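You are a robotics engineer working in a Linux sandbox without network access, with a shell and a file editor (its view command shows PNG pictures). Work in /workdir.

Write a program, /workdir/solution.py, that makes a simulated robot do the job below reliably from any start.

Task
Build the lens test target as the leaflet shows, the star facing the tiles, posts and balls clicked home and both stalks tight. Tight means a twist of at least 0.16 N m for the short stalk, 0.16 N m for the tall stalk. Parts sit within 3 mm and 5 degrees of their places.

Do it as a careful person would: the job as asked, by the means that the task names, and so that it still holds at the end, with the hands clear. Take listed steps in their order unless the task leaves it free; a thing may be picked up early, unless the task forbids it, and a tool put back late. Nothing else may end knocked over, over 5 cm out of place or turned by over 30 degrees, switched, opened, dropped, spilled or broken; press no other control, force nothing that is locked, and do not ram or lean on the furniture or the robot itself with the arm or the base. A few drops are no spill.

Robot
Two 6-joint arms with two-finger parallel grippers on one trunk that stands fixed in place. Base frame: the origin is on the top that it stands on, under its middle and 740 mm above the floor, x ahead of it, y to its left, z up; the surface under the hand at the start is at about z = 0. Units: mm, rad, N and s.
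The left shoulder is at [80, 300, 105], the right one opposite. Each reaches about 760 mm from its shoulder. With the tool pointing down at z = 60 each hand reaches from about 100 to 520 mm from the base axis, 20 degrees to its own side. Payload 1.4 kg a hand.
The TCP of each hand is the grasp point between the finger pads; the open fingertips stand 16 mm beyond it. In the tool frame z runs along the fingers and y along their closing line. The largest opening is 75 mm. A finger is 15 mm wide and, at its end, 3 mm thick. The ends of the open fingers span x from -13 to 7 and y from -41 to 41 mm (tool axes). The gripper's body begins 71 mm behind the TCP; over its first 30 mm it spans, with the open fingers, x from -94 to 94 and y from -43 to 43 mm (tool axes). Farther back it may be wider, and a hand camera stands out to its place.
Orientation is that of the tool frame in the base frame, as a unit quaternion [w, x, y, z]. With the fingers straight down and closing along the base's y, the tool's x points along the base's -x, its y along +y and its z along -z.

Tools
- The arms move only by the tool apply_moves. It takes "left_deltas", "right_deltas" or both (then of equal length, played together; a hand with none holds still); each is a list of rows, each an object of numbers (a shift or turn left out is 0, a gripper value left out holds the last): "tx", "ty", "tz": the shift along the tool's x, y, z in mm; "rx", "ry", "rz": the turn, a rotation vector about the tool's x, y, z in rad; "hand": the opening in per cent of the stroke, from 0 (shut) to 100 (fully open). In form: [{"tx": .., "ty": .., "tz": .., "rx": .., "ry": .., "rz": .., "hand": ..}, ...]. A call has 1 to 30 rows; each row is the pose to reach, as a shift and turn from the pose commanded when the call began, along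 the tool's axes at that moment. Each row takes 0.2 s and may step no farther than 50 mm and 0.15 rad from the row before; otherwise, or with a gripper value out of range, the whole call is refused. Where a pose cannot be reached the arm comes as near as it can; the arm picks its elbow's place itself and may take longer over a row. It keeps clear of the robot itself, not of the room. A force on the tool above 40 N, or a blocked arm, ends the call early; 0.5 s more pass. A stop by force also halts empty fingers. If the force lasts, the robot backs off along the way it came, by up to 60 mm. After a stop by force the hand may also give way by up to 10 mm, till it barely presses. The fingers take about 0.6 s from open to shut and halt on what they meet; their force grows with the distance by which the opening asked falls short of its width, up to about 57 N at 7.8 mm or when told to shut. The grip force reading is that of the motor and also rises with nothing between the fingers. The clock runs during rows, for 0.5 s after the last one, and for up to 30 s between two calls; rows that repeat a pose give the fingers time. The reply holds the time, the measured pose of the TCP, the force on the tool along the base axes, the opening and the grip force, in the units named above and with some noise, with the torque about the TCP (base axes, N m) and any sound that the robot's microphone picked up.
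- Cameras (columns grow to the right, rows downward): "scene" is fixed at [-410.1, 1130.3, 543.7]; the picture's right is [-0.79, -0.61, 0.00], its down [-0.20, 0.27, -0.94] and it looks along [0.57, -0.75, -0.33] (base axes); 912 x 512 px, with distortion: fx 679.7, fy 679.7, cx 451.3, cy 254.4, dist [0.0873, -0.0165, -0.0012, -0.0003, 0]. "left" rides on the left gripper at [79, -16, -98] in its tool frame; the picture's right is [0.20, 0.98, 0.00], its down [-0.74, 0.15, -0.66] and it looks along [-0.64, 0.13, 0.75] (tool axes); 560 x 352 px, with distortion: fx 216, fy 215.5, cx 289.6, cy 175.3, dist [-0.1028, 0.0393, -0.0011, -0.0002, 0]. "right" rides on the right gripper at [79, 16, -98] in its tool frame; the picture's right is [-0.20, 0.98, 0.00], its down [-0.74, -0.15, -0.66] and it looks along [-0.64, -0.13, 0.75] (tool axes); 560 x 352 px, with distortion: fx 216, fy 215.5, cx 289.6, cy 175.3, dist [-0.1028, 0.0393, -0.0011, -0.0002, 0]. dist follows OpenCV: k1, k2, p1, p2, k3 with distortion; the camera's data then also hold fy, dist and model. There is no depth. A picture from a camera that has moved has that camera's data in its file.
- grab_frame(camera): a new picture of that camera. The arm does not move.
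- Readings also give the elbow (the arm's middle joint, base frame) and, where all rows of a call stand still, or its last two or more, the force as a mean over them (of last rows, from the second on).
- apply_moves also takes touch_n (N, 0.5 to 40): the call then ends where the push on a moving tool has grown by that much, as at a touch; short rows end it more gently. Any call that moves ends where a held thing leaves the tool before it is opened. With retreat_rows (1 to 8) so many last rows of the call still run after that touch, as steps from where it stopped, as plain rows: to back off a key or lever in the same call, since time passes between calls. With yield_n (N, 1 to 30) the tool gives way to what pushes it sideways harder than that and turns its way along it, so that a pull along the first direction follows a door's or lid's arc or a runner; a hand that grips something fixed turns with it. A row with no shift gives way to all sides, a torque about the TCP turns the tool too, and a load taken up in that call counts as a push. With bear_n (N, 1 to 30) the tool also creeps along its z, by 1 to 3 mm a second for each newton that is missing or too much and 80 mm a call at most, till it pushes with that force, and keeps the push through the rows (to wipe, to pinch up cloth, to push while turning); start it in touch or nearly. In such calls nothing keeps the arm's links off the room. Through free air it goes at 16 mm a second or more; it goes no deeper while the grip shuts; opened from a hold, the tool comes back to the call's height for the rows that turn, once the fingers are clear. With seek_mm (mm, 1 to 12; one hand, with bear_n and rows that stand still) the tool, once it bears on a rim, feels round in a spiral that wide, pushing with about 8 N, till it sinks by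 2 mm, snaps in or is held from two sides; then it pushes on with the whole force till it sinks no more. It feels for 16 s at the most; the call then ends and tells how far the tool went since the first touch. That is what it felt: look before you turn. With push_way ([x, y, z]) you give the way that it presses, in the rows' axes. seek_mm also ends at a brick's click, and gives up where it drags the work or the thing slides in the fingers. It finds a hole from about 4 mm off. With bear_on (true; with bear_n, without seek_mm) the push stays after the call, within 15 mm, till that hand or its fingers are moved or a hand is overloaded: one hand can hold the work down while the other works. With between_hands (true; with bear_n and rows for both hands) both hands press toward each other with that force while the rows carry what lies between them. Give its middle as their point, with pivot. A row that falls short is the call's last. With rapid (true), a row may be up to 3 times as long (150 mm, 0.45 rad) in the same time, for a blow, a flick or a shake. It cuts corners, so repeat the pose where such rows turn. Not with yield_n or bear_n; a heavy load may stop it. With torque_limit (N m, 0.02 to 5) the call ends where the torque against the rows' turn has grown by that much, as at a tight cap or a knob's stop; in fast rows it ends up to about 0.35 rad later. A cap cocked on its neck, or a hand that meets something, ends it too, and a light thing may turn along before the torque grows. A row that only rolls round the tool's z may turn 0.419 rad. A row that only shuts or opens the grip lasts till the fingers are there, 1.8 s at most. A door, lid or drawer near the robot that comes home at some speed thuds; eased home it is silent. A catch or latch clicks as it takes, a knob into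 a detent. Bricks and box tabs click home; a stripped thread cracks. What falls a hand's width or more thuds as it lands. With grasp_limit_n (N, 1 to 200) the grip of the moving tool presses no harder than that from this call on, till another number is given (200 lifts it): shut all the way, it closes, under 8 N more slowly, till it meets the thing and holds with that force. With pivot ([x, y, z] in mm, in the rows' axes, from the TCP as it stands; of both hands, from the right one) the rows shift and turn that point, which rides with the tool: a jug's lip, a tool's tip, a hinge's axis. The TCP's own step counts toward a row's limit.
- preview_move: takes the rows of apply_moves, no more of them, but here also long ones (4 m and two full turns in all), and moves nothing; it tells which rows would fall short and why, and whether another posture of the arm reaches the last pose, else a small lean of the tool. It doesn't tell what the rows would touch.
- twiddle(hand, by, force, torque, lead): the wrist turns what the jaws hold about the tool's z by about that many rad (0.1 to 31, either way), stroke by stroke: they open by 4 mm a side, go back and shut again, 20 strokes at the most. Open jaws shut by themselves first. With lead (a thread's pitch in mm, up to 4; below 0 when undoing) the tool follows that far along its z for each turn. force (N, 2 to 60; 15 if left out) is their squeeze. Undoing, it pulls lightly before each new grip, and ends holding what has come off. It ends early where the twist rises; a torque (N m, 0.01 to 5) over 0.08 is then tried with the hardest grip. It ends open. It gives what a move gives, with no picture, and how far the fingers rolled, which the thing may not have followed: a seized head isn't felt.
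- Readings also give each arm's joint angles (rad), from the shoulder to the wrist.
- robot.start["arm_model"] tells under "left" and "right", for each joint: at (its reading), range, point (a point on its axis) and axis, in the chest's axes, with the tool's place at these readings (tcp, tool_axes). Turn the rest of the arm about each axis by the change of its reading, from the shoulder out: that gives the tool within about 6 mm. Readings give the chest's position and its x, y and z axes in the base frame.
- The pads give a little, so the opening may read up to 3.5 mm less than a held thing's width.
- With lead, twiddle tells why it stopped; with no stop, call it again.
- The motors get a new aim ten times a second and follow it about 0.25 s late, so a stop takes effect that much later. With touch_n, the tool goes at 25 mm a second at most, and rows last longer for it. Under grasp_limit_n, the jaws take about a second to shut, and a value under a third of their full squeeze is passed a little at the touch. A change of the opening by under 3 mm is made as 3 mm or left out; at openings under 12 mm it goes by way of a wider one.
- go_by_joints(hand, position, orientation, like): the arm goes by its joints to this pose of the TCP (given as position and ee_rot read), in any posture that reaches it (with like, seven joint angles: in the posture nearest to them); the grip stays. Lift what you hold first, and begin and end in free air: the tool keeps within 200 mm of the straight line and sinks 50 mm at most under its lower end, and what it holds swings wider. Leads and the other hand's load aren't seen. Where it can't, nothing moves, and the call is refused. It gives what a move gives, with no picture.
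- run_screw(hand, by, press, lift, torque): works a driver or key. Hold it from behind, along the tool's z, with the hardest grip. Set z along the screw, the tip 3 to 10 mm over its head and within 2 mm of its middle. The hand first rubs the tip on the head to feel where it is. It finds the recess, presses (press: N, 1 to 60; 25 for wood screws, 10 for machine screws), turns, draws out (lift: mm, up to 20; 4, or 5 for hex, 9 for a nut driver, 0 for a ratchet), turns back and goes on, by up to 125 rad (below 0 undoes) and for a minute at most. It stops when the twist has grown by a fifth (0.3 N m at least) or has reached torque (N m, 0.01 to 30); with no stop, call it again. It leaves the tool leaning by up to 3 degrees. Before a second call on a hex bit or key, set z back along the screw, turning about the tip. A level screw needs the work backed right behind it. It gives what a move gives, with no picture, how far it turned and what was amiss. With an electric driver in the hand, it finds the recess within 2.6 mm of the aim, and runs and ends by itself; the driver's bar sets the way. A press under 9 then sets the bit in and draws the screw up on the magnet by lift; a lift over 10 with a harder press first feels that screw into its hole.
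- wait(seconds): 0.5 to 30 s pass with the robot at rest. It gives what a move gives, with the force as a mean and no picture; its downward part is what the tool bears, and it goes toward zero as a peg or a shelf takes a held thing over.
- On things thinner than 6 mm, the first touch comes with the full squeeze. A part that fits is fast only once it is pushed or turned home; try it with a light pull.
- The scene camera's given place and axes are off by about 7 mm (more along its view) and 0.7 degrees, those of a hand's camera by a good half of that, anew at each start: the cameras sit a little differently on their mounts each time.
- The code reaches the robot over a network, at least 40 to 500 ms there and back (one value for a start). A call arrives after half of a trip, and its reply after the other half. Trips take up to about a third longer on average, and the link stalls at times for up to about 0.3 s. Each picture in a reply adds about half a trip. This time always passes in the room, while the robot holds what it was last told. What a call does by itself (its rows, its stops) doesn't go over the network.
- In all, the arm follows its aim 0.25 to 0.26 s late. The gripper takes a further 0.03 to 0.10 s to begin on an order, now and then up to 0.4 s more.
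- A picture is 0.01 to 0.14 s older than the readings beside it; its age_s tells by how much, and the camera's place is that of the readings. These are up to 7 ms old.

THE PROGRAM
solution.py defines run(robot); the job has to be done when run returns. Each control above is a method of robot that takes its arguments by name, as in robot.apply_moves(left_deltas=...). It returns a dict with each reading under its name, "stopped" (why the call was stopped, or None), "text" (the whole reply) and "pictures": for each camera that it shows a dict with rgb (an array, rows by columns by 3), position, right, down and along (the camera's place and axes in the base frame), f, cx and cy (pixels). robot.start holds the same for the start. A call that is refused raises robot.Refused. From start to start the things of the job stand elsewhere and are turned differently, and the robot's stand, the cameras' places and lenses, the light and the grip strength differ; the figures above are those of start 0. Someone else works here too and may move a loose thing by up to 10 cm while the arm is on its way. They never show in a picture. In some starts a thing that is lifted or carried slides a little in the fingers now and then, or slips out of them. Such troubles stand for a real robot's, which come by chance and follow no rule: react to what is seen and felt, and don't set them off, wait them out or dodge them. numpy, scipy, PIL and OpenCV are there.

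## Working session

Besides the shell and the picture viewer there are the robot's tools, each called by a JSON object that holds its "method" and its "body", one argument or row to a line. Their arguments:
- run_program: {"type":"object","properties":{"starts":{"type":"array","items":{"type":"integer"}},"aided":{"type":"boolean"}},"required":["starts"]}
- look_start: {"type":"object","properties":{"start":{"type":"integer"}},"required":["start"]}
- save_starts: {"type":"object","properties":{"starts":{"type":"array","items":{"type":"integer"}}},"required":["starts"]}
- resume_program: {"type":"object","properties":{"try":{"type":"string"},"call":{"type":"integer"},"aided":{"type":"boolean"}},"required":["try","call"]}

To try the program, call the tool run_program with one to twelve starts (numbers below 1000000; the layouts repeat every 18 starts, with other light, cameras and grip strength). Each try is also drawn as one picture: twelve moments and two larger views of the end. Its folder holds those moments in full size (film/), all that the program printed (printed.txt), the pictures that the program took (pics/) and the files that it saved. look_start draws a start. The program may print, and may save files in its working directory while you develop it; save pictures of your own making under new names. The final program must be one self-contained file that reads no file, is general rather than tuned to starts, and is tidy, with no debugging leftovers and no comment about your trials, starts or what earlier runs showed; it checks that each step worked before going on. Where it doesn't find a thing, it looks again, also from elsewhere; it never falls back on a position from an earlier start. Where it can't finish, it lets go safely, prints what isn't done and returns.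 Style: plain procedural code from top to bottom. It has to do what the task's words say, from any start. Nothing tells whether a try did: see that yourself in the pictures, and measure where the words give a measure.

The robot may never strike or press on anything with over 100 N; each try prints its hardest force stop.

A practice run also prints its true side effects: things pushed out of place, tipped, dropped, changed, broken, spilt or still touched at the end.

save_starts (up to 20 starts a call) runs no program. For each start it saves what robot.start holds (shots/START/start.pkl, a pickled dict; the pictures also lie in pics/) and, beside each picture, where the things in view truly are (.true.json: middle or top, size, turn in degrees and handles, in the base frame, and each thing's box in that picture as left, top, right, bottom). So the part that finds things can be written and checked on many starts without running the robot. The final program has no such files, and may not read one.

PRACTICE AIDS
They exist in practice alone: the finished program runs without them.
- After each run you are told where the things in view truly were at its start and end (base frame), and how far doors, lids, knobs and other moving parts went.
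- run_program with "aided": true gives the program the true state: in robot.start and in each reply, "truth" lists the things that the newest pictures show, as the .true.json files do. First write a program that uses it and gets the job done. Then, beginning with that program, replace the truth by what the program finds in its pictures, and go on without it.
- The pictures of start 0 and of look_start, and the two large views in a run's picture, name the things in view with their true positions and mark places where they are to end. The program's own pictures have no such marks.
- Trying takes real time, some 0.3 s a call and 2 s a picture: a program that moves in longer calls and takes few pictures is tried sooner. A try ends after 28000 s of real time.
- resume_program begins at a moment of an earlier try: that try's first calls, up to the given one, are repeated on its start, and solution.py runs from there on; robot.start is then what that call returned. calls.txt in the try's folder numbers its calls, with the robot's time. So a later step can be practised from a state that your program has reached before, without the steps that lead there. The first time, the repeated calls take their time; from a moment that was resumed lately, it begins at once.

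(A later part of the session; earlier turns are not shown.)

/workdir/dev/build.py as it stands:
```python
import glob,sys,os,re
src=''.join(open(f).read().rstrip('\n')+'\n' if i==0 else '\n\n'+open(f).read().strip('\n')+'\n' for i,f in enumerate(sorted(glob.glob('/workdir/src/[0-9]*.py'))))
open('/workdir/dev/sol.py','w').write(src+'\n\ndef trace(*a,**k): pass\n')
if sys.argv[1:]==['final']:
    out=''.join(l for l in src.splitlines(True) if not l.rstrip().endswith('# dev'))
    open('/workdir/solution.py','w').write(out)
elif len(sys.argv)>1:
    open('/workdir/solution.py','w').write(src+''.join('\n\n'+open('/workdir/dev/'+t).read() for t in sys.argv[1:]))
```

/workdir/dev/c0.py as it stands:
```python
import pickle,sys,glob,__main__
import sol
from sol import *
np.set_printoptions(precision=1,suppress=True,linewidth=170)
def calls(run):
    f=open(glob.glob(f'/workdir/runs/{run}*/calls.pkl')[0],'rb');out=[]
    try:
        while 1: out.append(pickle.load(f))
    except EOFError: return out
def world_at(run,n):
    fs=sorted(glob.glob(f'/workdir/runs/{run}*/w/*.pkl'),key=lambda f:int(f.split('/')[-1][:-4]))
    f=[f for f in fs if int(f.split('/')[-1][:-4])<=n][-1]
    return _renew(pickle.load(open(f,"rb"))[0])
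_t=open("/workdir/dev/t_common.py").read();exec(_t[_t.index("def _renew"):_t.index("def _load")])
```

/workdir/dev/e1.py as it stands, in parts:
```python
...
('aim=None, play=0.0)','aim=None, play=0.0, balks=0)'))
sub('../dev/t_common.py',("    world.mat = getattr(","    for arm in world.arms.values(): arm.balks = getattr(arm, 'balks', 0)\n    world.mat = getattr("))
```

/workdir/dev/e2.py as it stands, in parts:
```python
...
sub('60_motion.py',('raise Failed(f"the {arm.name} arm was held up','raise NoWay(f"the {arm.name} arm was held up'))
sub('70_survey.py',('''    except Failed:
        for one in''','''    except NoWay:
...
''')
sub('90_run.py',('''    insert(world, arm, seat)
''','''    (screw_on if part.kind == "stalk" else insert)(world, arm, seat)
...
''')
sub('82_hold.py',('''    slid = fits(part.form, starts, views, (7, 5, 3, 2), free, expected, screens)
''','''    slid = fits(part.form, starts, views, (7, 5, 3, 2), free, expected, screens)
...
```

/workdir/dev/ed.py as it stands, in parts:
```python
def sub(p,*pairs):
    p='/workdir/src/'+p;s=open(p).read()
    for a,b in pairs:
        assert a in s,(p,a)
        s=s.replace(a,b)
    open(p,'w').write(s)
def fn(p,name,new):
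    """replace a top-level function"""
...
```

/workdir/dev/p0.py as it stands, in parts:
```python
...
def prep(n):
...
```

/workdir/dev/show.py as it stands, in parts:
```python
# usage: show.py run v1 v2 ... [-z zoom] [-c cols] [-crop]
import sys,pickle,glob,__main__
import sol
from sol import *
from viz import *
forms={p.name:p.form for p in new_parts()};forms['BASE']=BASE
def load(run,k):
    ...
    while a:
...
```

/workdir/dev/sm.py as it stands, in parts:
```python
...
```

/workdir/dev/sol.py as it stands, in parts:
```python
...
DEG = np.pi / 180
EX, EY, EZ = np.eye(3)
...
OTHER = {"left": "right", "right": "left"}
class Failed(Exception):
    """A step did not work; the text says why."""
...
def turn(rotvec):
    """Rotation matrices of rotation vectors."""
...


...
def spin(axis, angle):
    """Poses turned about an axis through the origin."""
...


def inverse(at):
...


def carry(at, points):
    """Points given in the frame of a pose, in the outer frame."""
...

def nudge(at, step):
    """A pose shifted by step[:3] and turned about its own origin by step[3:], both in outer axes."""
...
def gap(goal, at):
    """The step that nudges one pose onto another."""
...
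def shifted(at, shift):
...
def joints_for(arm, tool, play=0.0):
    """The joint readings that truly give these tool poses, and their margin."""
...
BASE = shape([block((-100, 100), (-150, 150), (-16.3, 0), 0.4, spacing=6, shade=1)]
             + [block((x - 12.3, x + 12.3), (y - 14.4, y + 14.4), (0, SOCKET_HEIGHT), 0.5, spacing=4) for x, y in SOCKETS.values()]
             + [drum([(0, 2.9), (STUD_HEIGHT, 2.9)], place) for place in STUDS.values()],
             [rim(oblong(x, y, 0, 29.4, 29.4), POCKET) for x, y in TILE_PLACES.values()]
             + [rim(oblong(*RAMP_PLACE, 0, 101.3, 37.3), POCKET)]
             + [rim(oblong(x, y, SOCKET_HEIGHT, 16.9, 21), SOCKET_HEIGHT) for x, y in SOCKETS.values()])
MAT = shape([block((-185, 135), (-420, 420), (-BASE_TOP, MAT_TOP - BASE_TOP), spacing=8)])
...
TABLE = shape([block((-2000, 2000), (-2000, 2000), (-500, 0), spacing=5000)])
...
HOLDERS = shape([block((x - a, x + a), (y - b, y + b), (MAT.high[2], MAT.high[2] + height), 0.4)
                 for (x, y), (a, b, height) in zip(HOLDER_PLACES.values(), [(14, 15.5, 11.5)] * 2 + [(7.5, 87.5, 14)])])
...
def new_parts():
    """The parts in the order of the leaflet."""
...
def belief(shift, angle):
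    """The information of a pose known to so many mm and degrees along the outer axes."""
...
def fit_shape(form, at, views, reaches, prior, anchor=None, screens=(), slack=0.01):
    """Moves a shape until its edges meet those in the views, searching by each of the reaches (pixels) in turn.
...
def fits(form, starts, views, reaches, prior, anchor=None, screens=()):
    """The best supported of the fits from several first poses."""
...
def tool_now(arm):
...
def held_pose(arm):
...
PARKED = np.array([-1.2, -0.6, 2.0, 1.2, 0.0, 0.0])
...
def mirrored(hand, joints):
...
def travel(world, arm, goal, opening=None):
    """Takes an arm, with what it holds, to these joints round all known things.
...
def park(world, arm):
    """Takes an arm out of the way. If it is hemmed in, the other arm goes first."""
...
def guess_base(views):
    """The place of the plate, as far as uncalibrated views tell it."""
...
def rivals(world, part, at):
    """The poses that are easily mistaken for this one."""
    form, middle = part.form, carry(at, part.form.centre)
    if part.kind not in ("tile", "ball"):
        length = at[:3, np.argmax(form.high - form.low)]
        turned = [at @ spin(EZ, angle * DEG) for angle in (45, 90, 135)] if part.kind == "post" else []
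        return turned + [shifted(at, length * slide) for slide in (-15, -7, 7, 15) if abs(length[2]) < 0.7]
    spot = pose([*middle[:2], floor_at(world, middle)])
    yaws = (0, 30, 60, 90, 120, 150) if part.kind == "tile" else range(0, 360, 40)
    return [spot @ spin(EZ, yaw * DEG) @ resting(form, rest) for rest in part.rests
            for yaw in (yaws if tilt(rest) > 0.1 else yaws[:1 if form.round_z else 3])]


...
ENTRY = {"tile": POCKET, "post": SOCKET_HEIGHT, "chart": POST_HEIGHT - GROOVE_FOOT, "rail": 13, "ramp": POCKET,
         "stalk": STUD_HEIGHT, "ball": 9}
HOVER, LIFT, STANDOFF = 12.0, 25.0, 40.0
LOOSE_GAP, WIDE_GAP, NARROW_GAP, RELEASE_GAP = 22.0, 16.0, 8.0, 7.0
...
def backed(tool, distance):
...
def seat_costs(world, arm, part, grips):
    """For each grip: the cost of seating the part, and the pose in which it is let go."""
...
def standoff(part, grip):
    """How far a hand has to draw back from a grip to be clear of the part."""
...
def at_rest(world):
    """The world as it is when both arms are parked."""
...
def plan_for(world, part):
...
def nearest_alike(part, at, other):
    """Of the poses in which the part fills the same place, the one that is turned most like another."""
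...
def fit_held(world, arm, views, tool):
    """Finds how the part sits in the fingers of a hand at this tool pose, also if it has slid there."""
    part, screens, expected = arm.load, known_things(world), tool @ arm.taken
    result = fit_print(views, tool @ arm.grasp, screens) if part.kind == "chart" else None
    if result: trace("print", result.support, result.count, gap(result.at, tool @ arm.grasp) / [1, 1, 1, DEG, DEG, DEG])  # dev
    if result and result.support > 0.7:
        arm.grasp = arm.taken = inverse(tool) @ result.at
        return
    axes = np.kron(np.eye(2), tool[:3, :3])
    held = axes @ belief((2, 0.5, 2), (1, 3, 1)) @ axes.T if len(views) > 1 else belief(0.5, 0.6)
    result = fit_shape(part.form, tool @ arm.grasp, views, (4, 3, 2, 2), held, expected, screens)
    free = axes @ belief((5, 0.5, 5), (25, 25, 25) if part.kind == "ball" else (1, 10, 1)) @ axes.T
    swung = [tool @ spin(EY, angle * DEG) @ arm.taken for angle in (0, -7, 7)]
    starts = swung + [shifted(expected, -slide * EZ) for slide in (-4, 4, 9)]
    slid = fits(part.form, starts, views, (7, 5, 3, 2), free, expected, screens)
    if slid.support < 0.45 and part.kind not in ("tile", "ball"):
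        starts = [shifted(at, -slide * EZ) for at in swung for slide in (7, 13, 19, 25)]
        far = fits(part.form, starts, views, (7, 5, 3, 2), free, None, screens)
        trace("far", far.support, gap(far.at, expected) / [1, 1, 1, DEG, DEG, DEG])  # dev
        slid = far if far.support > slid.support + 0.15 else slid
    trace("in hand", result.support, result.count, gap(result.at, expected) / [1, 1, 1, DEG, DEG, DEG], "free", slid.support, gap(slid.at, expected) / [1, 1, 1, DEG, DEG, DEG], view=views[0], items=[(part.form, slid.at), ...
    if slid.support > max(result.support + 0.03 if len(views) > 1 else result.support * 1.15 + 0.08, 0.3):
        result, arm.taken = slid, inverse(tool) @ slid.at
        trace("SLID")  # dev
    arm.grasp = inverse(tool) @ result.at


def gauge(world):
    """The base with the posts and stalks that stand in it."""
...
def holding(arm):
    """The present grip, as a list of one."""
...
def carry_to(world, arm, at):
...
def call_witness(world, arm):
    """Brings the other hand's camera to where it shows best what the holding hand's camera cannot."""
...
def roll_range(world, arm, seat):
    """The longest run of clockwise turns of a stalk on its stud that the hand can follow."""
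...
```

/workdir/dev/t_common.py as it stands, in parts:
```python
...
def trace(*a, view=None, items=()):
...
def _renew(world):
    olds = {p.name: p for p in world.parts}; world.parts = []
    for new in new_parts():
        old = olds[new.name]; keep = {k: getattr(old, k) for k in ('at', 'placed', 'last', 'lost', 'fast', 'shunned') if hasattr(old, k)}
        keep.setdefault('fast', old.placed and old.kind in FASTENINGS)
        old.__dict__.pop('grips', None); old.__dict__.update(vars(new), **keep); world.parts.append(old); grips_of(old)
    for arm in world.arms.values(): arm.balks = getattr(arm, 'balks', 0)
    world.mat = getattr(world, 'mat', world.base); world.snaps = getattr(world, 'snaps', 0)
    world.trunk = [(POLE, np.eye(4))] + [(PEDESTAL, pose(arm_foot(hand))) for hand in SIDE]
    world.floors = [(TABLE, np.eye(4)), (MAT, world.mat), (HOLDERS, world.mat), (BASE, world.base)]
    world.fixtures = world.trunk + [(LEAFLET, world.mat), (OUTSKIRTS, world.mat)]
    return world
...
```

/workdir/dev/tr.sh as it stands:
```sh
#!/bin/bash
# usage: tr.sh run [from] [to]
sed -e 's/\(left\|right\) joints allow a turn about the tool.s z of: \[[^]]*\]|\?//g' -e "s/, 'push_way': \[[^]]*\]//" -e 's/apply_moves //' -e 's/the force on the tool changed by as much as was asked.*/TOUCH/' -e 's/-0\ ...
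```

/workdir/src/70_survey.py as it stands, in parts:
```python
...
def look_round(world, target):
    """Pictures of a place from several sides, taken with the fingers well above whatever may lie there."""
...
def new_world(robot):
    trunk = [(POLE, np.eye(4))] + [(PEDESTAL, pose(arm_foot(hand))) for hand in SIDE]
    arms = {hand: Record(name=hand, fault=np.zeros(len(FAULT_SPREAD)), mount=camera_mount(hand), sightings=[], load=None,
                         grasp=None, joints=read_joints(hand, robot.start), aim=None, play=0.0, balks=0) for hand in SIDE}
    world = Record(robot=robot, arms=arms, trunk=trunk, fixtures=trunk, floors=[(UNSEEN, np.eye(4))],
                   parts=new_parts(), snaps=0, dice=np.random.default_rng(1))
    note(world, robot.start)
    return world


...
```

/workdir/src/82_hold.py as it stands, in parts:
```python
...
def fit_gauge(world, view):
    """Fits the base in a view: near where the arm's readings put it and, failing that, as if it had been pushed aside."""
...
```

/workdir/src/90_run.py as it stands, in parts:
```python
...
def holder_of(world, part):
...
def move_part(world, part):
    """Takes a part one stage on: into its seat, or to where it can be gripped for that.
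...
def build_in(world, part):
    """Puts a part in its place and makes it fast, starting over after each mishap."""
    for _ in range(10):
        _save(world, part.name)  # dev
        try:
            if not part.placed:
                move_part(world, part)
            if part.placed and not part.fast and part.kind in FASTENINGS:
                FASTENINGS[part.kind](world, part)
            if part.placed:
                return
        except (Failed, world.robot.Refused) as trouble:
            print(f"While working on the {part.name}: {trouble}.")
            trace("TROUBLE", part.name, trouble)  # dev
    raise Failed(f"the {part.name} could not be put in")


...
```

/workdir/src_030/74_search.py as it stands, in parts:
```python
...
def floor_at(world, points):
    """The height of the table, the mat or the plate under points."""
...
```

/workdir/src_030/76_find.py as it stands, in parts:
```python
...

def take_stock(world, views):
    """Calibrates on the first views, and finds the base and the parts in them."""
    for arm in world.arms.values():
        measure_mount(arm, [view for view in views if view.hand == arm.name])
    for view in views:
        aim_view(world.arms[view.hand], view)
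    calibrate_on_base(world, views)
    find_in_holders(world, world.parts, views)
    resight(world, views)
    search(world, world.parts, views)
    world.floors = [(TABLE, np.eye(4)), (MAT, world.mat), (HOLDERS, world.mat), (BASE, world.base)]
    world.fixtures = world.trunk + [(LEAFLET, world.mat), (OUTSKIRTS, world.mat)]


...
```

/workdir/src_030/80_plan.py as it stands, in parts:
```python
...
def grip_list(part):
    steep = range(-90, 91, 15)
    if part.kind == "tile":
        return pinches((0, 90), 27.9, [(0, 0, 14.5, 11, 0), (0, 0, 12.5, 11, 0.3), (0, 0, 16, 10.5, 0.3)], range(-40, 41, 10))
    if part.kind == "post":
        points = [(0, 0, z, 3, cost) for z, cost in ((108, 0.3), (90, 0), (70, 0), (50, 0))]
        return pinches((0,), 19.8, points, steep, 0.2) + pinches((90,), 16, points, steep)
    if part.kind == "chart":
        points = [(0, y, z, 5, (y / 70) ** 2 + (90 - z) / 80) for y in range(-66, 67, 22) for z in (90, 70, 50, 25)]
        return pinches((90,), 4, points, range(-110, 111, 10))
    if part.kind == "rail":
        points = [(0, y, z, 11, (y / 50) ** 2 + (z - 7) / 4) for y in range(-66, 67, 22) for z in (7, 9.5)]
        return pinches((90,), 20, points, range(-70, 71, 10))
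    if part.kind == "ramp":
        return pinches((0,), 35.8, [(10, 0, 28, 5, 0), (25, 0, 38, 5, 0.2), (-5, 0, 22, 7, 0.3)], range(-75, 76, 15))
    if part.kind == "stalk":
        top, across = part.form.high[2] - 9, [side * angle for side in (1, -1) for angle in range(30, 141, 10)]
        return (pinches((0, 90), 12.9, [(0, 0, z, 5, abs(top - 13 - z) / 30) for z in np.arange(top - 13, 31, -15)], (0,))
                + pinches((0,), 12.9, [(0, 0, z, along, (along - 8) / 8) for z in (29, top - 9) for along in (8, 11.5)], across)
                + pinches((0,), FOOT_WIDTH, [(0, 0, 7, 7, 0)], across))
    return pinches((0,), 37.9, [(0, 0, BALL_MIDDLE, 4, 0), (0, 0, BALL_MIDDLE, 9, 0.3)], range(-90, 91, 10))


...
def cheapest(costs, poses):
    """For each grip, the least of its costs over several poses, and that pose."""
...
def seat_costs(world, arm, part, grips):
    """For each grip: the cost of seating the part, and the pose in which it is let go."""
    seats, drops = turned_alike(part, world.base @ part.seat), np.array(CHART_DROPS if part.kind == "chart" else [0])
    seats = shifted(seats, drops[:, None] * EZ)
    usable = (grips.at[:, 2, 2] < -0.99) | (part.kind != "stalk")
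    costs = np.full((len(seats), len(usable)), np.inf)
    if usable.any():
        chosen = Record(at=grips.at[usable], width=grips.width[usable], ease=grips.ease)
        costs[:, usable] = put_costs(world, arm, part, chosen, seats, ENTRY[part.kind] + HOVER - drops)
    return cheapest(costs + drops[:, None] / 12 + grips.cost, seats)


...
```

```bash
cd /workdir/dev; export OMP_NUM_THREADS=1; cat > e4.py <<'E'
from ed import *
sub('82_hold.py',('''    if slid.support < 0.45 and part.kind not in ("tile", "ball"):
        starts = [shifted(at, -slide * EZ) for at in swung for slide in (7, 13, 19, 25)]
''','''    if part.kind not in ("tile", "ball"):
        starts = [shifted(at, -slide * EZ) for at in swung for slide in (14, 20, 26)]
'''),('far.support > slid.support + 0.15','far.support > slid.support + 0.08'))
E
python3 e4.py; python3 build.py; cat > p2.py <<'E'
# planning only: goes through all parts with a kinematic arm
from p0 import *
import sol
from c0 import _renew
def follow(world,arm,curve,opening=None,pace=0):
    arm.joints=arm.aim=curve[-1]
    if opening: arm.width=opening
sol.follow=follow
def put(arm,tool): arm.joints=arm.aim=joints_for(arm,tool)[0]
for n in map(int,sys.argv[1:]):
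    w=prep(n);_renew(w);out=[];t=time.time()
    for a in w.arms.values(): a.width=13;a.load=None
    for p in w.parts:
        if p.at is None: p.at=w.base@p.seat;continue
        if p.kind=='tile': p.at=w.base@p.seat;continue
        stage='plan'
        try:
            pl=plan_for(w,p)
            if pl.spot is not None: p.at=pl.spot;pl=plan_for(w,p)
            arm=pl.arm;stage='park';park(w,w.arms[OTHER[arm.name]]);stage='go'
            travel(w,arm,joints_for(arm,backed(p.at@pl.grip,pl.standoff))[0],pl.opening)
            put(arm,shifted(p.at@pl.grip,LIFT*EZ));arm.load,arm.grasp,arm.width,p.at=p,pl.grasp,pl.width,None
            if pl.passing:
                stage='meet';carry_to(w,arm,pl.passing.at);tk=w.arms[OTHER[arm.name]];g=p.grips.at[pl.passing.second];wd=p.grips.width[pl.passing.second]
                p.at=pl.passing.at;stage='taker';travel(w,tk,joints_for(tk,backed(p.at@g,standoff(p,g)))[0],wd+WIDE_GAP)
                put(tk,p.at@g);tk.load,tk.grasp,tk.width,p.at=p,inverse(g),wd,None
                put(arm,backed(tool_now(arm),standoff(p,inverse(arm.grasp))));arm.load=None;arm.width+=8
                stage='giver';travel(w,arm,mirrored(arm.name,PARKED));arm=tk
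            (c,),(seat,)=seat_costs(at_rest(w),arm,p,holding(arm));s=''
            if p.kind=='stalk':
                turns=roll_range(at_rest(w),arm,seat);seat=seat@spin(EZ,turns[0]);s='r%d'%(np.ptp(turns)/DEG)
            entry=(w.base@p.seat)[2,3]+ENTRY[p.kind]-seat[2,3]
            stage='carry';carry_to(w,arm,shifted(seat,(entry+HOVER)*EZ));stage='wit'
            W=call_witness(w,arm)
            if W: s+=' w%d'%np.linalg.norm((tool_now(W[0])@W[0].mount)[:3,3]-held_pose(arm)[:3,3])
            else: s+=' NOWIT'
            put(arm,seat@inverse(arm.grasp))
            if W and p.kind=='stalk': stage='witpark';travel(w,W[0],mirrored(W[0].name,PARKED))
            put(arm,backed(tool_now(arm),30));arm.load=None;arm.width+=8;p.at=nearest_alike(p,w.base@p.seat,seat)
            if W and p.kind!='stalk': stage='witpark';travel(w,W[0],mirrored(W[0].name,PARKED))
            out.append(p.name[:2]+p.kind[:1]+':'+arm.name[0].upper()+'>'*bool(pl.passing)+s)
        except Failed as e:
            out.append('%s FAIL %s'%(p.name,stage))
            for a in w.arms.values(): a.load=None;a.joints=mirrored(a.name,PARKED)
        p.at=w.base@p.seat
    print(n,'%ds'%(time.time()-t),w.base[:2,3].round(),', '.join(out),flush=True)
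E
(python3 p2.py 0 1 2 3 4 5 6 7 8 > /tmp/p2a.txt 2>&1 &) ; timeout 560 python3 p2.py 9 10 11 12 13 14 15 16 17; cat /tmp/p2a.txt
```

```text
9 12s [380.  31.] rip:R w236, lep:R w194, stc:L> w227, rar:L w241, rar:R w297, shs:Lr175 w300, tas:Lr74 w257, mib:L w249, grb:R w344
10 33s [383. -75.] rip:R w317, lep:R w267, stc:L> w264, rar:R w252, rar:L w267, shs:Lr175 w265, tas:Lr79 w246, mib:R w190, grb:R w214
11 20s [377. 131.] rip:R w305, lep:L w276, stc:R w270, rar:L w338, rar:R w269, shs:L>r175 w242, tas:Lr70 w263, mib:L w348, grb:R w219
12 22s [377.  30.] rip:R w299, lep:R w218, stc:L> w251, rar:L w184, rar:R w326, shs:L>r175 w201, tas:L>r74 w231, mib:R w214, grb:L w194
13 13s [370.  18.] rip:R w316, lep:R w252, stc:L> w245, rar:R w304, rar:R w271, shs:L>r175 w234, tas:Lr64 w320, mib:R w226, grb:R w254
14 12s [384.  32.] rip:R w236, lep:R w194, stc:L> w270, rar:L w247, rar:L w272, shs:Lr175 w314, tas:L>r74 w240, mib:R w212, grb:L w375
15 14s [376.  87.] rip:R w324, lep:L w190, stc:L> w270, rar:L w207, rar:R w265, shs:Lr175 w253, tas:Lr64 w273, mib:L w321, grb:R w241
16 22s [379. -68.] rip:R w318, lep:R w311, stc:L> w261, rar:L> w228, rar:R w307, shs:L>r175 w279, tas:L>r64 w219, mib:R w251, grb:R w232
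17 12s [377.  80.] rip:R w294, lep:L w197, stc:L> w177, rar:L w245, rar:L w282, shs:L>r175 w253, tas:Lr74 w221, mib:R w228, grb:L w206
0 12s [373. 130.] rip:R w260, lep:L w372, stc:R w284, rar:L w267, rar:R w305, shs:L>r175 w222, tas:L>r80 w230, mib:R w214, grb:R w251
1 12s [371. -15.] rip:R w237, lep:R w194, stc:L> w277, rar:R w270, rar:L w282, shs:Rr19 w304, tas:L>r85 w213, mib:R w191, grb:L w341
2 15s [ 386. -265.] rip:R w198, lep:R w262, stc:L> w180, rar:L> w229, rar:R w339, shs:Rr175 w271, tas:Rr104 w212, grb:R w225
3 12s [375. 135.] rip:R w341, lep:L w383, stc:R w263, rar:L w258, rar:R w287, shs:Lr175 w244, tas:L>r80 w233, mib:R w191, grb:L w218
4 11s [371. -24.] rip:R w237, lep:R w223, stc:L> w245, rar:L w245, rar:R w281, shs:Rr19 w192, tas:Lr74 w255, mib:R w233, grb:R NOWIT
5 13s [374.  28.] rip:R w237, lep:R w194, stc:L> w215, rar:R w239, rar:L> w245, shs:Lr175 w226, tas:L>r74 w277, mib:R w187, grb:R w293
6 27s [369.  34.] rip:R w236, lep:R w194, stc:L> w270, rar:L w242, rar:R w338, shs:L>r175 w245, tas:Lr64 w217, mib:R w242, grb:R w305
7 16s [332.  78.] rip:R w304, lep:L w223, stc:R w216, rar:L w246, rar:R w263, shs:L>r175 w221, tas:L>r80 w292, mib:L w298, grb:L w209
8 15s [336. -22.] rip:R w319, lep:R w193, stc:L> w240, rar:R w198, rar:R w323, shs:Rr34 w245, tas:L>r90 w229, mib:R w265, grb:R w183
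```

```bash
cd /workdir/dev; export OMP_NUM_THREADS=1; cat > s2.py <<'E'
from show import *
from c0 import world_at
import time
w=world_at('030_start35',815)
form,screens=gauge(w)
for ks in [(215,216),(219,220),(222,),(223,),(226,227),(230,231),(233,234,235,236),(238,)]:
    V=[load('030_start35',k)[0] for k in ks]
    t=time.time();g=guess_base(V)
    starts=nudge(g,w.dice.normal(size=(30,6))*[7,7,0,0,0,3*DEG])
    r=fits(form,[g,*starts],V[:1],(10,7,5,3,2),belief((15,15,1),(0.3,0.3,6)))
    print(ks,gap(g,w.base)/[1,1,1,DEG,DEG,DEG],'%.2f'%r.support,gap(r.at,w.base)/[1,1,1,DEG,DEG,DEG],'%.1fs'%(time.time()-t))
    ch=r.at@inverse(w.base)
    print('    mat',[(round(x.support,2),x.count) for x in (fit_shape(MAT,at,V,(3,2),belief(1,0.2),None,[(BASE,r.at)]) for at in (w.mat,ch@w.mat))])
E
python3 s2.py; grep -h "BASE MOVED" /workdir/runs/*/trace.txt | wc -l;  grep "BASE MOVED" /workdir/runs/*/trace.txt | cut -c15-120
```

```text
(215, 216) [-131.1 -187.9    0.     0.     0.    -8. ] 0.10 [-147.3 -198.8   -0.5   -0.2   -0.5  -13.8] 1.5s
    mat [(np.float64(0.61), 168), (np.float64(0.18), 165)]
(219, 220) [-179.1 -175.9    0.     0.     0.   -12. ] 0.13 [-181.7 -189.3   -0.4    0.5    0.7  -11.2] 1.3s
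    mat [(np.float64(0.6), 177), (np.float64(0.08), 178)]
(222,) [  0.9 130.1   0.    0.    0.  -40. ] 0.09 [ -2.7 120.3  -2.9  -0.   -0.  -44.7] 1.1s
    mat [(np.float64(0.41), 60), (np.float64(0.15), 51)]
(223,) [ 12.9 118.1   0.    0.    0.  -40. ] 0.09 [ 19.6 110.3  -2.   -0.3  -0.  -38.9] 1.0s
    mat [(np.float64(0.65), 62), (np.float64(0.13), 36)]
(226, 227) [-221.1 -595.9    0.     0.     0.    -0. ] 0.00 [-221.1 -595.9    0.     0.     0.    -0. ] 0.1s
    mat [(np.float64(0.42), 192), (np.float64(0.08), 332)]
(230, 231) [-221.1 -595.9    0.     0.     0.    -0. ] 0.07 [-238.1 -598.3    0.4    0.2    0.1    6.7] 1.6s
    mat [(np.float64(0.45), 195), (np.float64(0.05), 381)]
(233, 234, 235, 236) [12.9 46.1  0.   0.   0.  28. ] 0.53 [19.2 40.   0.5 -0.1  0.1 28.1] 2.1s
    mat [(np.float64(0.67), 473), (np.float64(0.12), 459)]
(238,) [-5.1 88.1  0.   0.   0.  28. ] 0.20 [-1.3 78.7 -1.7  0.7 -0.5 28. ] 1.4s
    mat [(np.float64(0.9), 111), (np.float64(0.09), 110)]
2
027_start25/trace.txt:461 BASE MOVED [-4.7 3.5 -0.0 0.0 0.0 -0.3]
028_start27/trace.txt:316 BASE MOVED [-13.2 -5.3 -0.0 0.0 0.0 -1.8]
```

```bash
cd /workdir/dev; export OMP_NUM_THREADS=1; cat > e5.py <<'E'
from ed import *
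fn('82_hold.py','anchor','''def move_base(world, views, slide):
    """Slides the base and what stands in it. The mat and what lies on it go along, if the views show that."""
    trace("BASE MOVED", slide / [1, 1, 1, DEG, DEG, DEG])  # dev
    change = nudge(world.base, slide * [1, 1, 0, 0, 0, 1]) @ inverse(world.base)
    stayed, went = (fit_shape(MAT, at, views, (3, 2), belief(1, 0.2), None, [(BASE, change @ world.base)]).support
                    for at in (world.mat, change @ world.mat))
    for part in world.parts:
        if part.at is not None and (part.placed or went > stayed and floor_at(world, part.at[:3, 3]) > 0):
            part.at = change @ part.at
    world.base, world.mat = change @ world.base, change @ world.mat if went > stayed else world.mat
    world.floors = floors_of(world)


def find_base(world):
    """Looks for the base anew after it went astray."""
    views = look_round(world, carry(world.base, 30 * EZ))
    starts = nudge(guess_base(views), world.dice.normal(size=(40, 6)) * [7, 7, 0, 0, 0, 3 * DEG])
    result = fits(gauge(world)[0], [world.base, *starts], views, (10, 7, 5, 3, 2), belief((15, 15, 0.5), (0.1, 0.1, 6)))
    trace("find base", result.support)  # dev
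    if result.support < 0.4:
        raise Failed("the base is nowhere to be seen")
    move_base(world, views, gap(result.at, world.base))
    world.astray = False


def anchor(world, views):
    """Corrects the views' poses by where they show the base, and gives the first one's correction.
    The arms' calibration learns from them."""
    results = [fit_gauge(world, view) for view in views]
    if any(result.count > 200 for result in results) and all(result.support < 0.36 for result in results):
        world.astray = True
        raise Failed("the base is not where it was")
    good = [(view, result) for view, result in zip(views, results) if result.support > 0.55 and result.count > 120]
    slide = np.median([gap(result.at, world.base) for _, result in good] or [np.zeros(6)], 0)
    if np.linalg.norm(slide * [1, 1, 0, 0, 0, 150]) > 4.5:
        move_base(world, views, slide)
    for view, result in good:
        sightings = world.arms[view.hand].sightings
        if all(np.abs(old.joints - view.joints).max() > 0.15 for old in sightings):
            sightings.append(Record(joints=view.joints, play=view.play, base=world.base, seen=inverse(view.at) @ result.at,
                                    noise=np.linalg.inv(result.info + belief(15, 3))))
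    patches = [world.base @ inverse(result.at) if result.support > 0.3 else np.eye(4) for result in results]
    for view, patch in zip(views, patches):
        view.at, view.screens[0] = patch @ view.at, (view.screens[0][0], patch @ view.screens[0][1])
    return patches[0] if views else np.eye(4)
''')
sub('76_find.py',('''    world.floors = [(TABLE, np.eye(4)), (MAT, world.mat), (HOLDERS, world.mat), (BASE, world.base)]
''','''    world.floors = floors_of(world)
'''),('''def take_stock(world''','''def floors_of(world):
    return [(TABLE, np.eye(4)), (MAT, world.mat), (HOLDERS, world.mat), (BASE, world.base)]


def take_stock(world'''))
sub('70_survey.py',('parts=new_parts(), snaps=0,','parts=new_parts(), snaps=0, astray=False,'))
sub('../dev/t_common.py',("    world.mat = getattr(","    world.astray = getattr(world, 'astray', False)\n    world.mat = getattr("))
sub('90_run.py',('''            if not part.placed:
                move_part(world, part)
''','''            if world.astray and not holder_of(world, part):
                find_base(world)
            if not part.placed:
                move_part(world, part)
'''))
sub('80_plan.py',('''    return cheapest(costs + drops[:, None] / 12 + grips.cost, seats)
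''','''    if part.kind == "stalk":
        costs = costs + sum(np.roll(costs, turns, 0).clip(0, 2) for turns in (1, 2, 3))
    return cheapest(costs + drops[:, None] / 12 + grips.cost, seats)
'''),('''    """For each grip: the cost of seating the part, and the pose in which it is let go."""''',
'''    """For each grip: the cost of seating the part, and the pose in which it is let go. A stalk also needs room to turn."""'''))
E
python3 e5.py; python3 build.py; grep -n "def floor_at" -A10 ../src/74_search.py; (python3 p2.py 1 4 > /tmp/p2a.txt 2>&1 &) ; timeout 560 python3 p2.py 8 10 16; cat /tmp/p2a.txt
```

```text
9:def floor_at(world, points):
10-    """The height of the table, the mat or the plate under points."""
11-    def over(form, at):
12-        local = carry(inverse(at), points)[..., :2]
13-        return ((local > form.low[:2]) & (local < form.high[:2])).all(-1)
14-
15-    return np.where(over(BASE, world.base), BASE_TOP, MAT_TOP * over(MAT, world.mat))
16-
17-
18-def known_things(world, without=None):
19-    """What may hide a part: pairs of shape and pose."""
8 19s [336. -22.] rip:R w319, lep:R w193, stc:L> w240, rar:R w198, rar:R w323, shs:Lr175 w244, tas:L>r79 w238, mib:R w249, grb:R w205
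10 43s [383. -75.] rip:R w317, lep:R w267, stc:L> w264, rar:R w252, rar:L w267, shs:Lr175 w265, tas:Lr79 w240, mib:R w238, grb:R w265
16 34s [379. -68.] rip:R w318, lep:R w311, stc:L> w261, rar:L> w228, rar:R w307, shs:L>r175 w279, tas:L>r74 w259, mib:R w279, grb:R w271
1 15s [371. -15.] rip:R w237, lep:R w194, stc:L> w277, rar:R w270, rar:L w282, shs:Lr175 w222, tas:L>r75 w207, mib:R w188, grb:L w374
4 16s [371. -24.] rip:R w237, lep:R w223, stc:L> w245, rar:L w245, rar:R w281, shs:Lr175 w261, tas:Lr75 w241, mib:R w206, grb:R NOWIT
```

```bash
cd /workdir/dev; echo '{"resume":"/workdir/runs/030_start35/w/604.pkl"}' > cfg.json; ls /workdir/runs/030_start35/w/604.pkl; python3 build.py t_common.py t_full.py
```

```text
/workdir/runs/030_start35/w/604.pkl
```

{"method": "resume_program", "body": {
  "try": "030_start35",
  "call": 604
}}

```text
start 35: the program ran to its end; ended at 1497 s after 267 calls; force stops 0; side effects: none; picture: runs/031_start35/film.png
truly, at the start (base frame, mm): target base middle [380.0, 80.0, 24.0], turned -90.0 degrees; white tile middle [494.0, 344.0, 17.0], turned 63.0 degrees; grey tile middle [239.0, 337.0, 17.0], turned -129.0 degrees; black tile middle [408.0, 375.0, 17.0], turned -140.0 degrees; teal tile middle [303.0, 266.0, 17.0], turned -169.0 degrees; purple tile middle [406.0, 280.0, 17.0], turned 10.0 degrees; yellow tile middle [306.0, 463.0, 17.0], turned -83.0 degrees; red tile middle [485.0, 436.0, 17.0], turned -166.0 degrees; green tile middle [456.0, 487.0, 17.0], turned -44.0 degrees; blue tile middle [401.0, 472.0, 17.0], turned -85.0 degrees; star chart middle [482.0, -190.0, 59.0], turned -90.0 degrees; orange rail middle [171.0, 145.0, 12.0], turned -129.0 degrees; focus ramp middle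 [341.0, -362.0, 40.0], turned 37.0 degrees; grooved post middle [420.0, -120.0, 74.0], turned -90.0 degrees; grooved post middle [420.0, -185.0, 74.0], turned -90.0 degrees; short stalk middle [323.0, -272.0, 18.0], turned -47.0 degrees
truly, at the end (base frame, mm): target base middle [380.0, 80.0, 24.0], turned -90.0 degrees; white tile middle [398.0, 126.0, 30.0], turned 0.0 degrees; grey tile middle [398.0, 80.0, 30.0], turned 90.0 degrees; black tile middle [398.0, 34.0, 30.0], turned -180.0 degrees; teal tile middle [352.0, 126.0, 30.0], turned -180.0 degrees; purple tile middle [352.0, 80.0, 30.0], turned 90.0 degrees; yellow tile middle [352.0, 34.0, 30.0], turned 180.0 degrees; red tile middle [306.0, 126.0, 30.0], turned 90.0 degrees; green tile middle [306.0, 80.0, 30.0], turned -180.0 degrees; blue tile middle [306.0, 34.0, 30.0], turned -90.0 degrees; star chart middle [460.0, 79.0, 93.0], turned -90.0 degrees; orange rail middle [460.0, 79.0, 152.0], turned 90.0 degrees; focus ramp middle [345.0, -34.0, 55.0], turned -90.0 degrees; grooved post middle [460.0, 165.0, 94.0], turned -90.0 degrees; grooved post middle [460.0, -5.0, 94.0], turned -90.0 degrees; short stalk middle [312.0, 193.0, 55.0], turned -4.0 degrees
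The tall stalk took a twist of 0.33 N m.
The lens test target is built.
```

```bash
cd /workdir/dev; python3 sm.py 031; W=170 ./tr.sh 031_start35 604 900 | grep -v 'creep\|  settle\|stroke\|witness\|seated\|miss \| base ' | head -70
```

```text
031_start35 604:tallsL 750:mirrbR2 790:greybLvvvvvvvvvvvv5 871:end
604 == saved tall stalk
604 PLAN tall stalk left 1.35 direct [0.5 0.9 56.9] [0.0 0 -1.0]
604 get clear 1
607 spot tall stalk 0.33 0.74 [-0.6 -0.1 -0.3 0.2 -0.1 0] <v1>
609    > {'touch_n': 12} F [-0.8 1.6 1.0] w 28.80 
613 far 0.49 [1.6 0 -1.4 -1.1 -10.2 0.1]
613 in hand 0.59 87 [0.1 0.3 0.1 0.2 0.1 0] free 0.60 [0.1 0.3 -0.1 0.3 0.2 0] <v2>
613 range [-170.0 -230.0]
618 far 0.33 [0.0 0.9 -12.8 0.1 -0.4 -0.1]
618 in hand 0.59 157 [-0.5 0.2 0.7 -0.5 0.2 0] free 0.58 [-0.4 0.2 0.7 -0.5 0 0] <v5>
623 over [0.1 0.4 4.2 0.2 0 0.2] F [0.3 -0.3 5.3] -> 4.93
623 over [0.1 0.4 4.2 0.2 0 0.2] F [0.3 -0.3 5.3] -> 4.93
703    > {'torque_limit': 0.18} F [-2.2 -0.6 0.8] w 11.50 
707    > {'torque_limit': 0.18} F [5.7 -4.5 2.6] w 11.80 
711    > {'torque_limit': 0.18} F [0.8 -2.6 2.0] w 11.80 
715    > {'torque_limit': 0.18} F [2.3 -2.4 1.9] w 11.80 
719    > {'torque_limit': 0.18} F [2.9 -2.8 4.3] w 11.80 
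723    > {'torque_limit': 0.18} F [-2.5 1.9 0.5] w 11.80 stopped in row 7 (left hand): the torque grew by the amount asked; the commanded pose is now the measured one
727    > {'torque_limit': 0.18} F [-4.0 1.9 -0.3] w 11.80 stopped in row 4 (left hand): the torque grew by the amount asked; the commanded pose is now the measured one
730 approach left 0.69 [0.3 0 -0.9]
735    > {'touch_n': 12} F [0.1 0.2 -0.2] w 36.70 
749 twists 01 [22.0 25.0 33.0]
750 == saved mirror ball
750 PLAN mirror ball right 0.66 direct [-3.7 0.2 28.2] [0.8 0 -0.6]
753 spot mirror ball 0.37 0.82 [-0.9 1.4 0 -0.1 -0.1 0.2] <v10>
756    > {'touch_n': 12} F [0.1 -1.8 2.8] w 53.50 
759 in hand 0.75 57 [-0.3 0.2 0 0 0 0.2] free 0.75 [-0.4 0 -0.3 -0.4 -0.1 0.8] <v11>
762 in hand 0.63 57 [0.2 0 -0.1 -0.1 0 0] free 0.68 [2.3 1.0 -0.4 1.3 -1.5 -0.1] <v13>
767 over [3.0 2.4 7.0 0.8 -0.9 -0.3] F [0.7 2.0 6.5] -> 10.37
767 over [3.0 2.4 7.0 0.8 -0.9 -0.3] F [0.7 2.0 6.5] -> 10.37
769 in hand 0.68 58 [0.3 -0.2 0 -0.2 0.1 0] free 0.75 [-0.6 -0.5 -0.3 -1.9 4.4 0] <v15>
774 over [0.1 0.8 3.3 0.4 -0.2 0] F [2.9 6.5 2.5] -> 3.66
775 over [0.8 0.8 2.6 0.6 -0.6 -0.2] F [1.3 6.0 4.1] -> 4.17
776   press 5 [-0.4 -3.4 3.9] joints off [-0.6 -1.9 -9.5 4.8 -3.4 -4.1] trim [-4.8 3.4 4.1] lead 20.10
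777   press 10 [-0.5 2.2 13.1] joints off [-0.2 -5.6 -3.9 -2.4 -3.1 -2.7] trim [-2.4 6.5 6.7] lead 39.19
778 over [0.7 -0.3 3.0 0.1 -0.3 -0.4] F [-1.6 -7.1 -2.6] -> 2.97
781 approach left 0.20 [0.3 -0.2 -0.9]
789    > {} F [-3.5 0.8 13.7] w 11.50 heard: snap
789   press 4 [-3.5 0.8 13.7] joints off [1.4 -8.2 -2.1 -6.9 -0.9 -6.3] trim [6.9 0.9 6.3] lead 4.86
790 == saved grey ball
790 PLAN grey ball left 1.34 direct [-4.1 -0.1 26.1] [1.0 0 -0.2]
792 spot grey ball 0.67 0.90 [0.2 0.1 -0.2 -0.1 0 0.2] <v19>
794    > {'touch_n': 12} F [0.2 0.8 2.1] w 54.00 
798 in hand 0.77 71 [-0.1 0.1 -0.5 0 0 0.1] free 0.78 [-0.1 0 -0.7 -0.1 0 0.2] <v20>
803 in hand 0.80 127 [0.9 -0.6 0.5 -0.3 -0.1 0] free 0.81 [0.9 -0.6 0.5 -0.4 -0.1 0] <v23>
808 over [2.0 -1.6 7.3 -0.3 -1.3 -0.5] F [-7.0 3.8 6.7] -> 10.12
808 over [2.0 -1.6 7.3 -0.3 -1.3 -0.5] F [-7.0 3.8 6.7] -> 10.12
811 in hand 0.81 126 [-0.4 0.6 0.6 2.1 2.6 0] free 0.80 [-0.4 0.5 0.6 2.1 2.8 -0.1] <v27>
816 over [2.4 -1.4 6.7 -0.3 -1.6 -0.4] F [-5.1 3.1 6.1] -> 9.07
816 over [2.4 -1.4 6.7 -0.3 -1.6 -0.4] F [-5.1 3.1 6.1] -> 9.07
819 in hand 0.80 125 [-1.5 1.8 0.8 4.8 5.1 0] free 0.80 [-1.7 2.0 0.8 5.3 5.7 0.1] <v31>
824 over [0.5 -1.4 7.8 -0.1 -1.1 -0.6] F [-5.2 3.0 6.6] -> 10.36
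824 over [0.5 -2.0 7.8 -0.1 -1.1 -0.7] F [-5.2 3.0 6.6] -> 10.36
827 in hand 0.78 126 [-2.1 2.3 0.7 5.9 6.1 0] free 0.78 [-2.4 2.6 0.7 6.5 6.9 0] <v35>
832 over [0.7 -1.9 7.0 -0.3 -2.2 -1.1] F [-6.2 2.4 5.9] -> 9.02
832 over [1.2 -1.2 7.0 -0.3 -2.2 -1.6] F [-6.2 2.4 5.9] -> 9.02
835 in hand 0.80 126 [-1.7 1.9 0.6 5.1 5.4 0] free 0.80 [-1.9 2.1 0.6 5.6 6.1 0] <v39>
840 over [0.6 -0.4 3.5 0.1 -0.3 -0.1] F [-0.7 0.6 2.8] -> 3.96
841 over [1.1 -0.1 1.4 0.1 -0.5 0.1] F [-0.2 -0.3 3.6] -> 2.32
842   press 5 [-0.3 2.1 2.6] joints off [-12.6 -3.8 -2.7 -5.2 17.3 -3.0] trim [5.2 -17.3 3.0] lead 20.07
843   press 10 [2.6 -0.7 9.3] joints off [-2.7 0.3 -2.0 -12.5 2.0 -3.9] trim [17.7 -19.3 6.9] lead 41.43
844 over [1.4 0.4 1.7 0.2 -0.5 0.4] F [-3.2 -0.1 0.3] -> 1.74
848 approach left 0.25 [0.3 0.1 -0.9]
850 get clear 1
857   press 4 [-4.5 0.2 7.6] joints off [1.0 -8.8 2.3 -3.6 1.1 1.0] trim [3.6 -1.1 -1.0] lead 5.15
858   press 8 [0.3 0.9 14.5] joints off [-2.4 -9.1 1.9 -4.6 5.3 5.4] trim [8.2 -6.4 -6.5] lead 10.98
859    > {} F [-0.1 -0.7 16.8] w 12.20 heard: snap
859   press 12 [-0.1 -0.7 16.8] joints off [-0.4 -8.6 0.9 -1.7 1.0 0.4] trim [9.9 -7.3 -6.9] lead 16.91
871 == saved end
```

View /workdir/runs/031_start35/film.png

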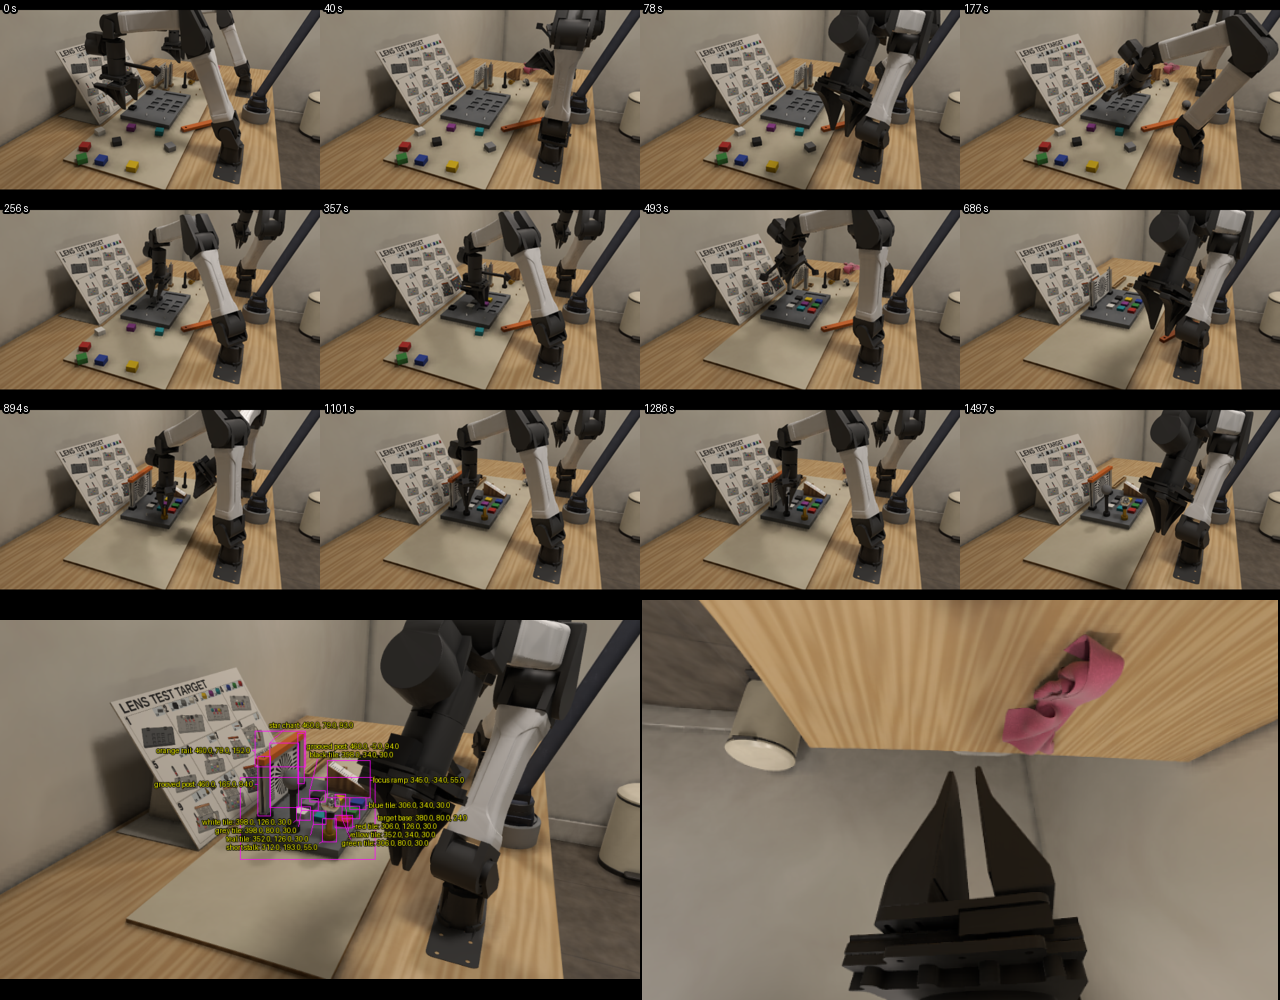

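```bash
cd /workdir/dev; echo '{}' > cfg.json; python3 build.py t_common.py t_full.py
```

```text
(no output)
```

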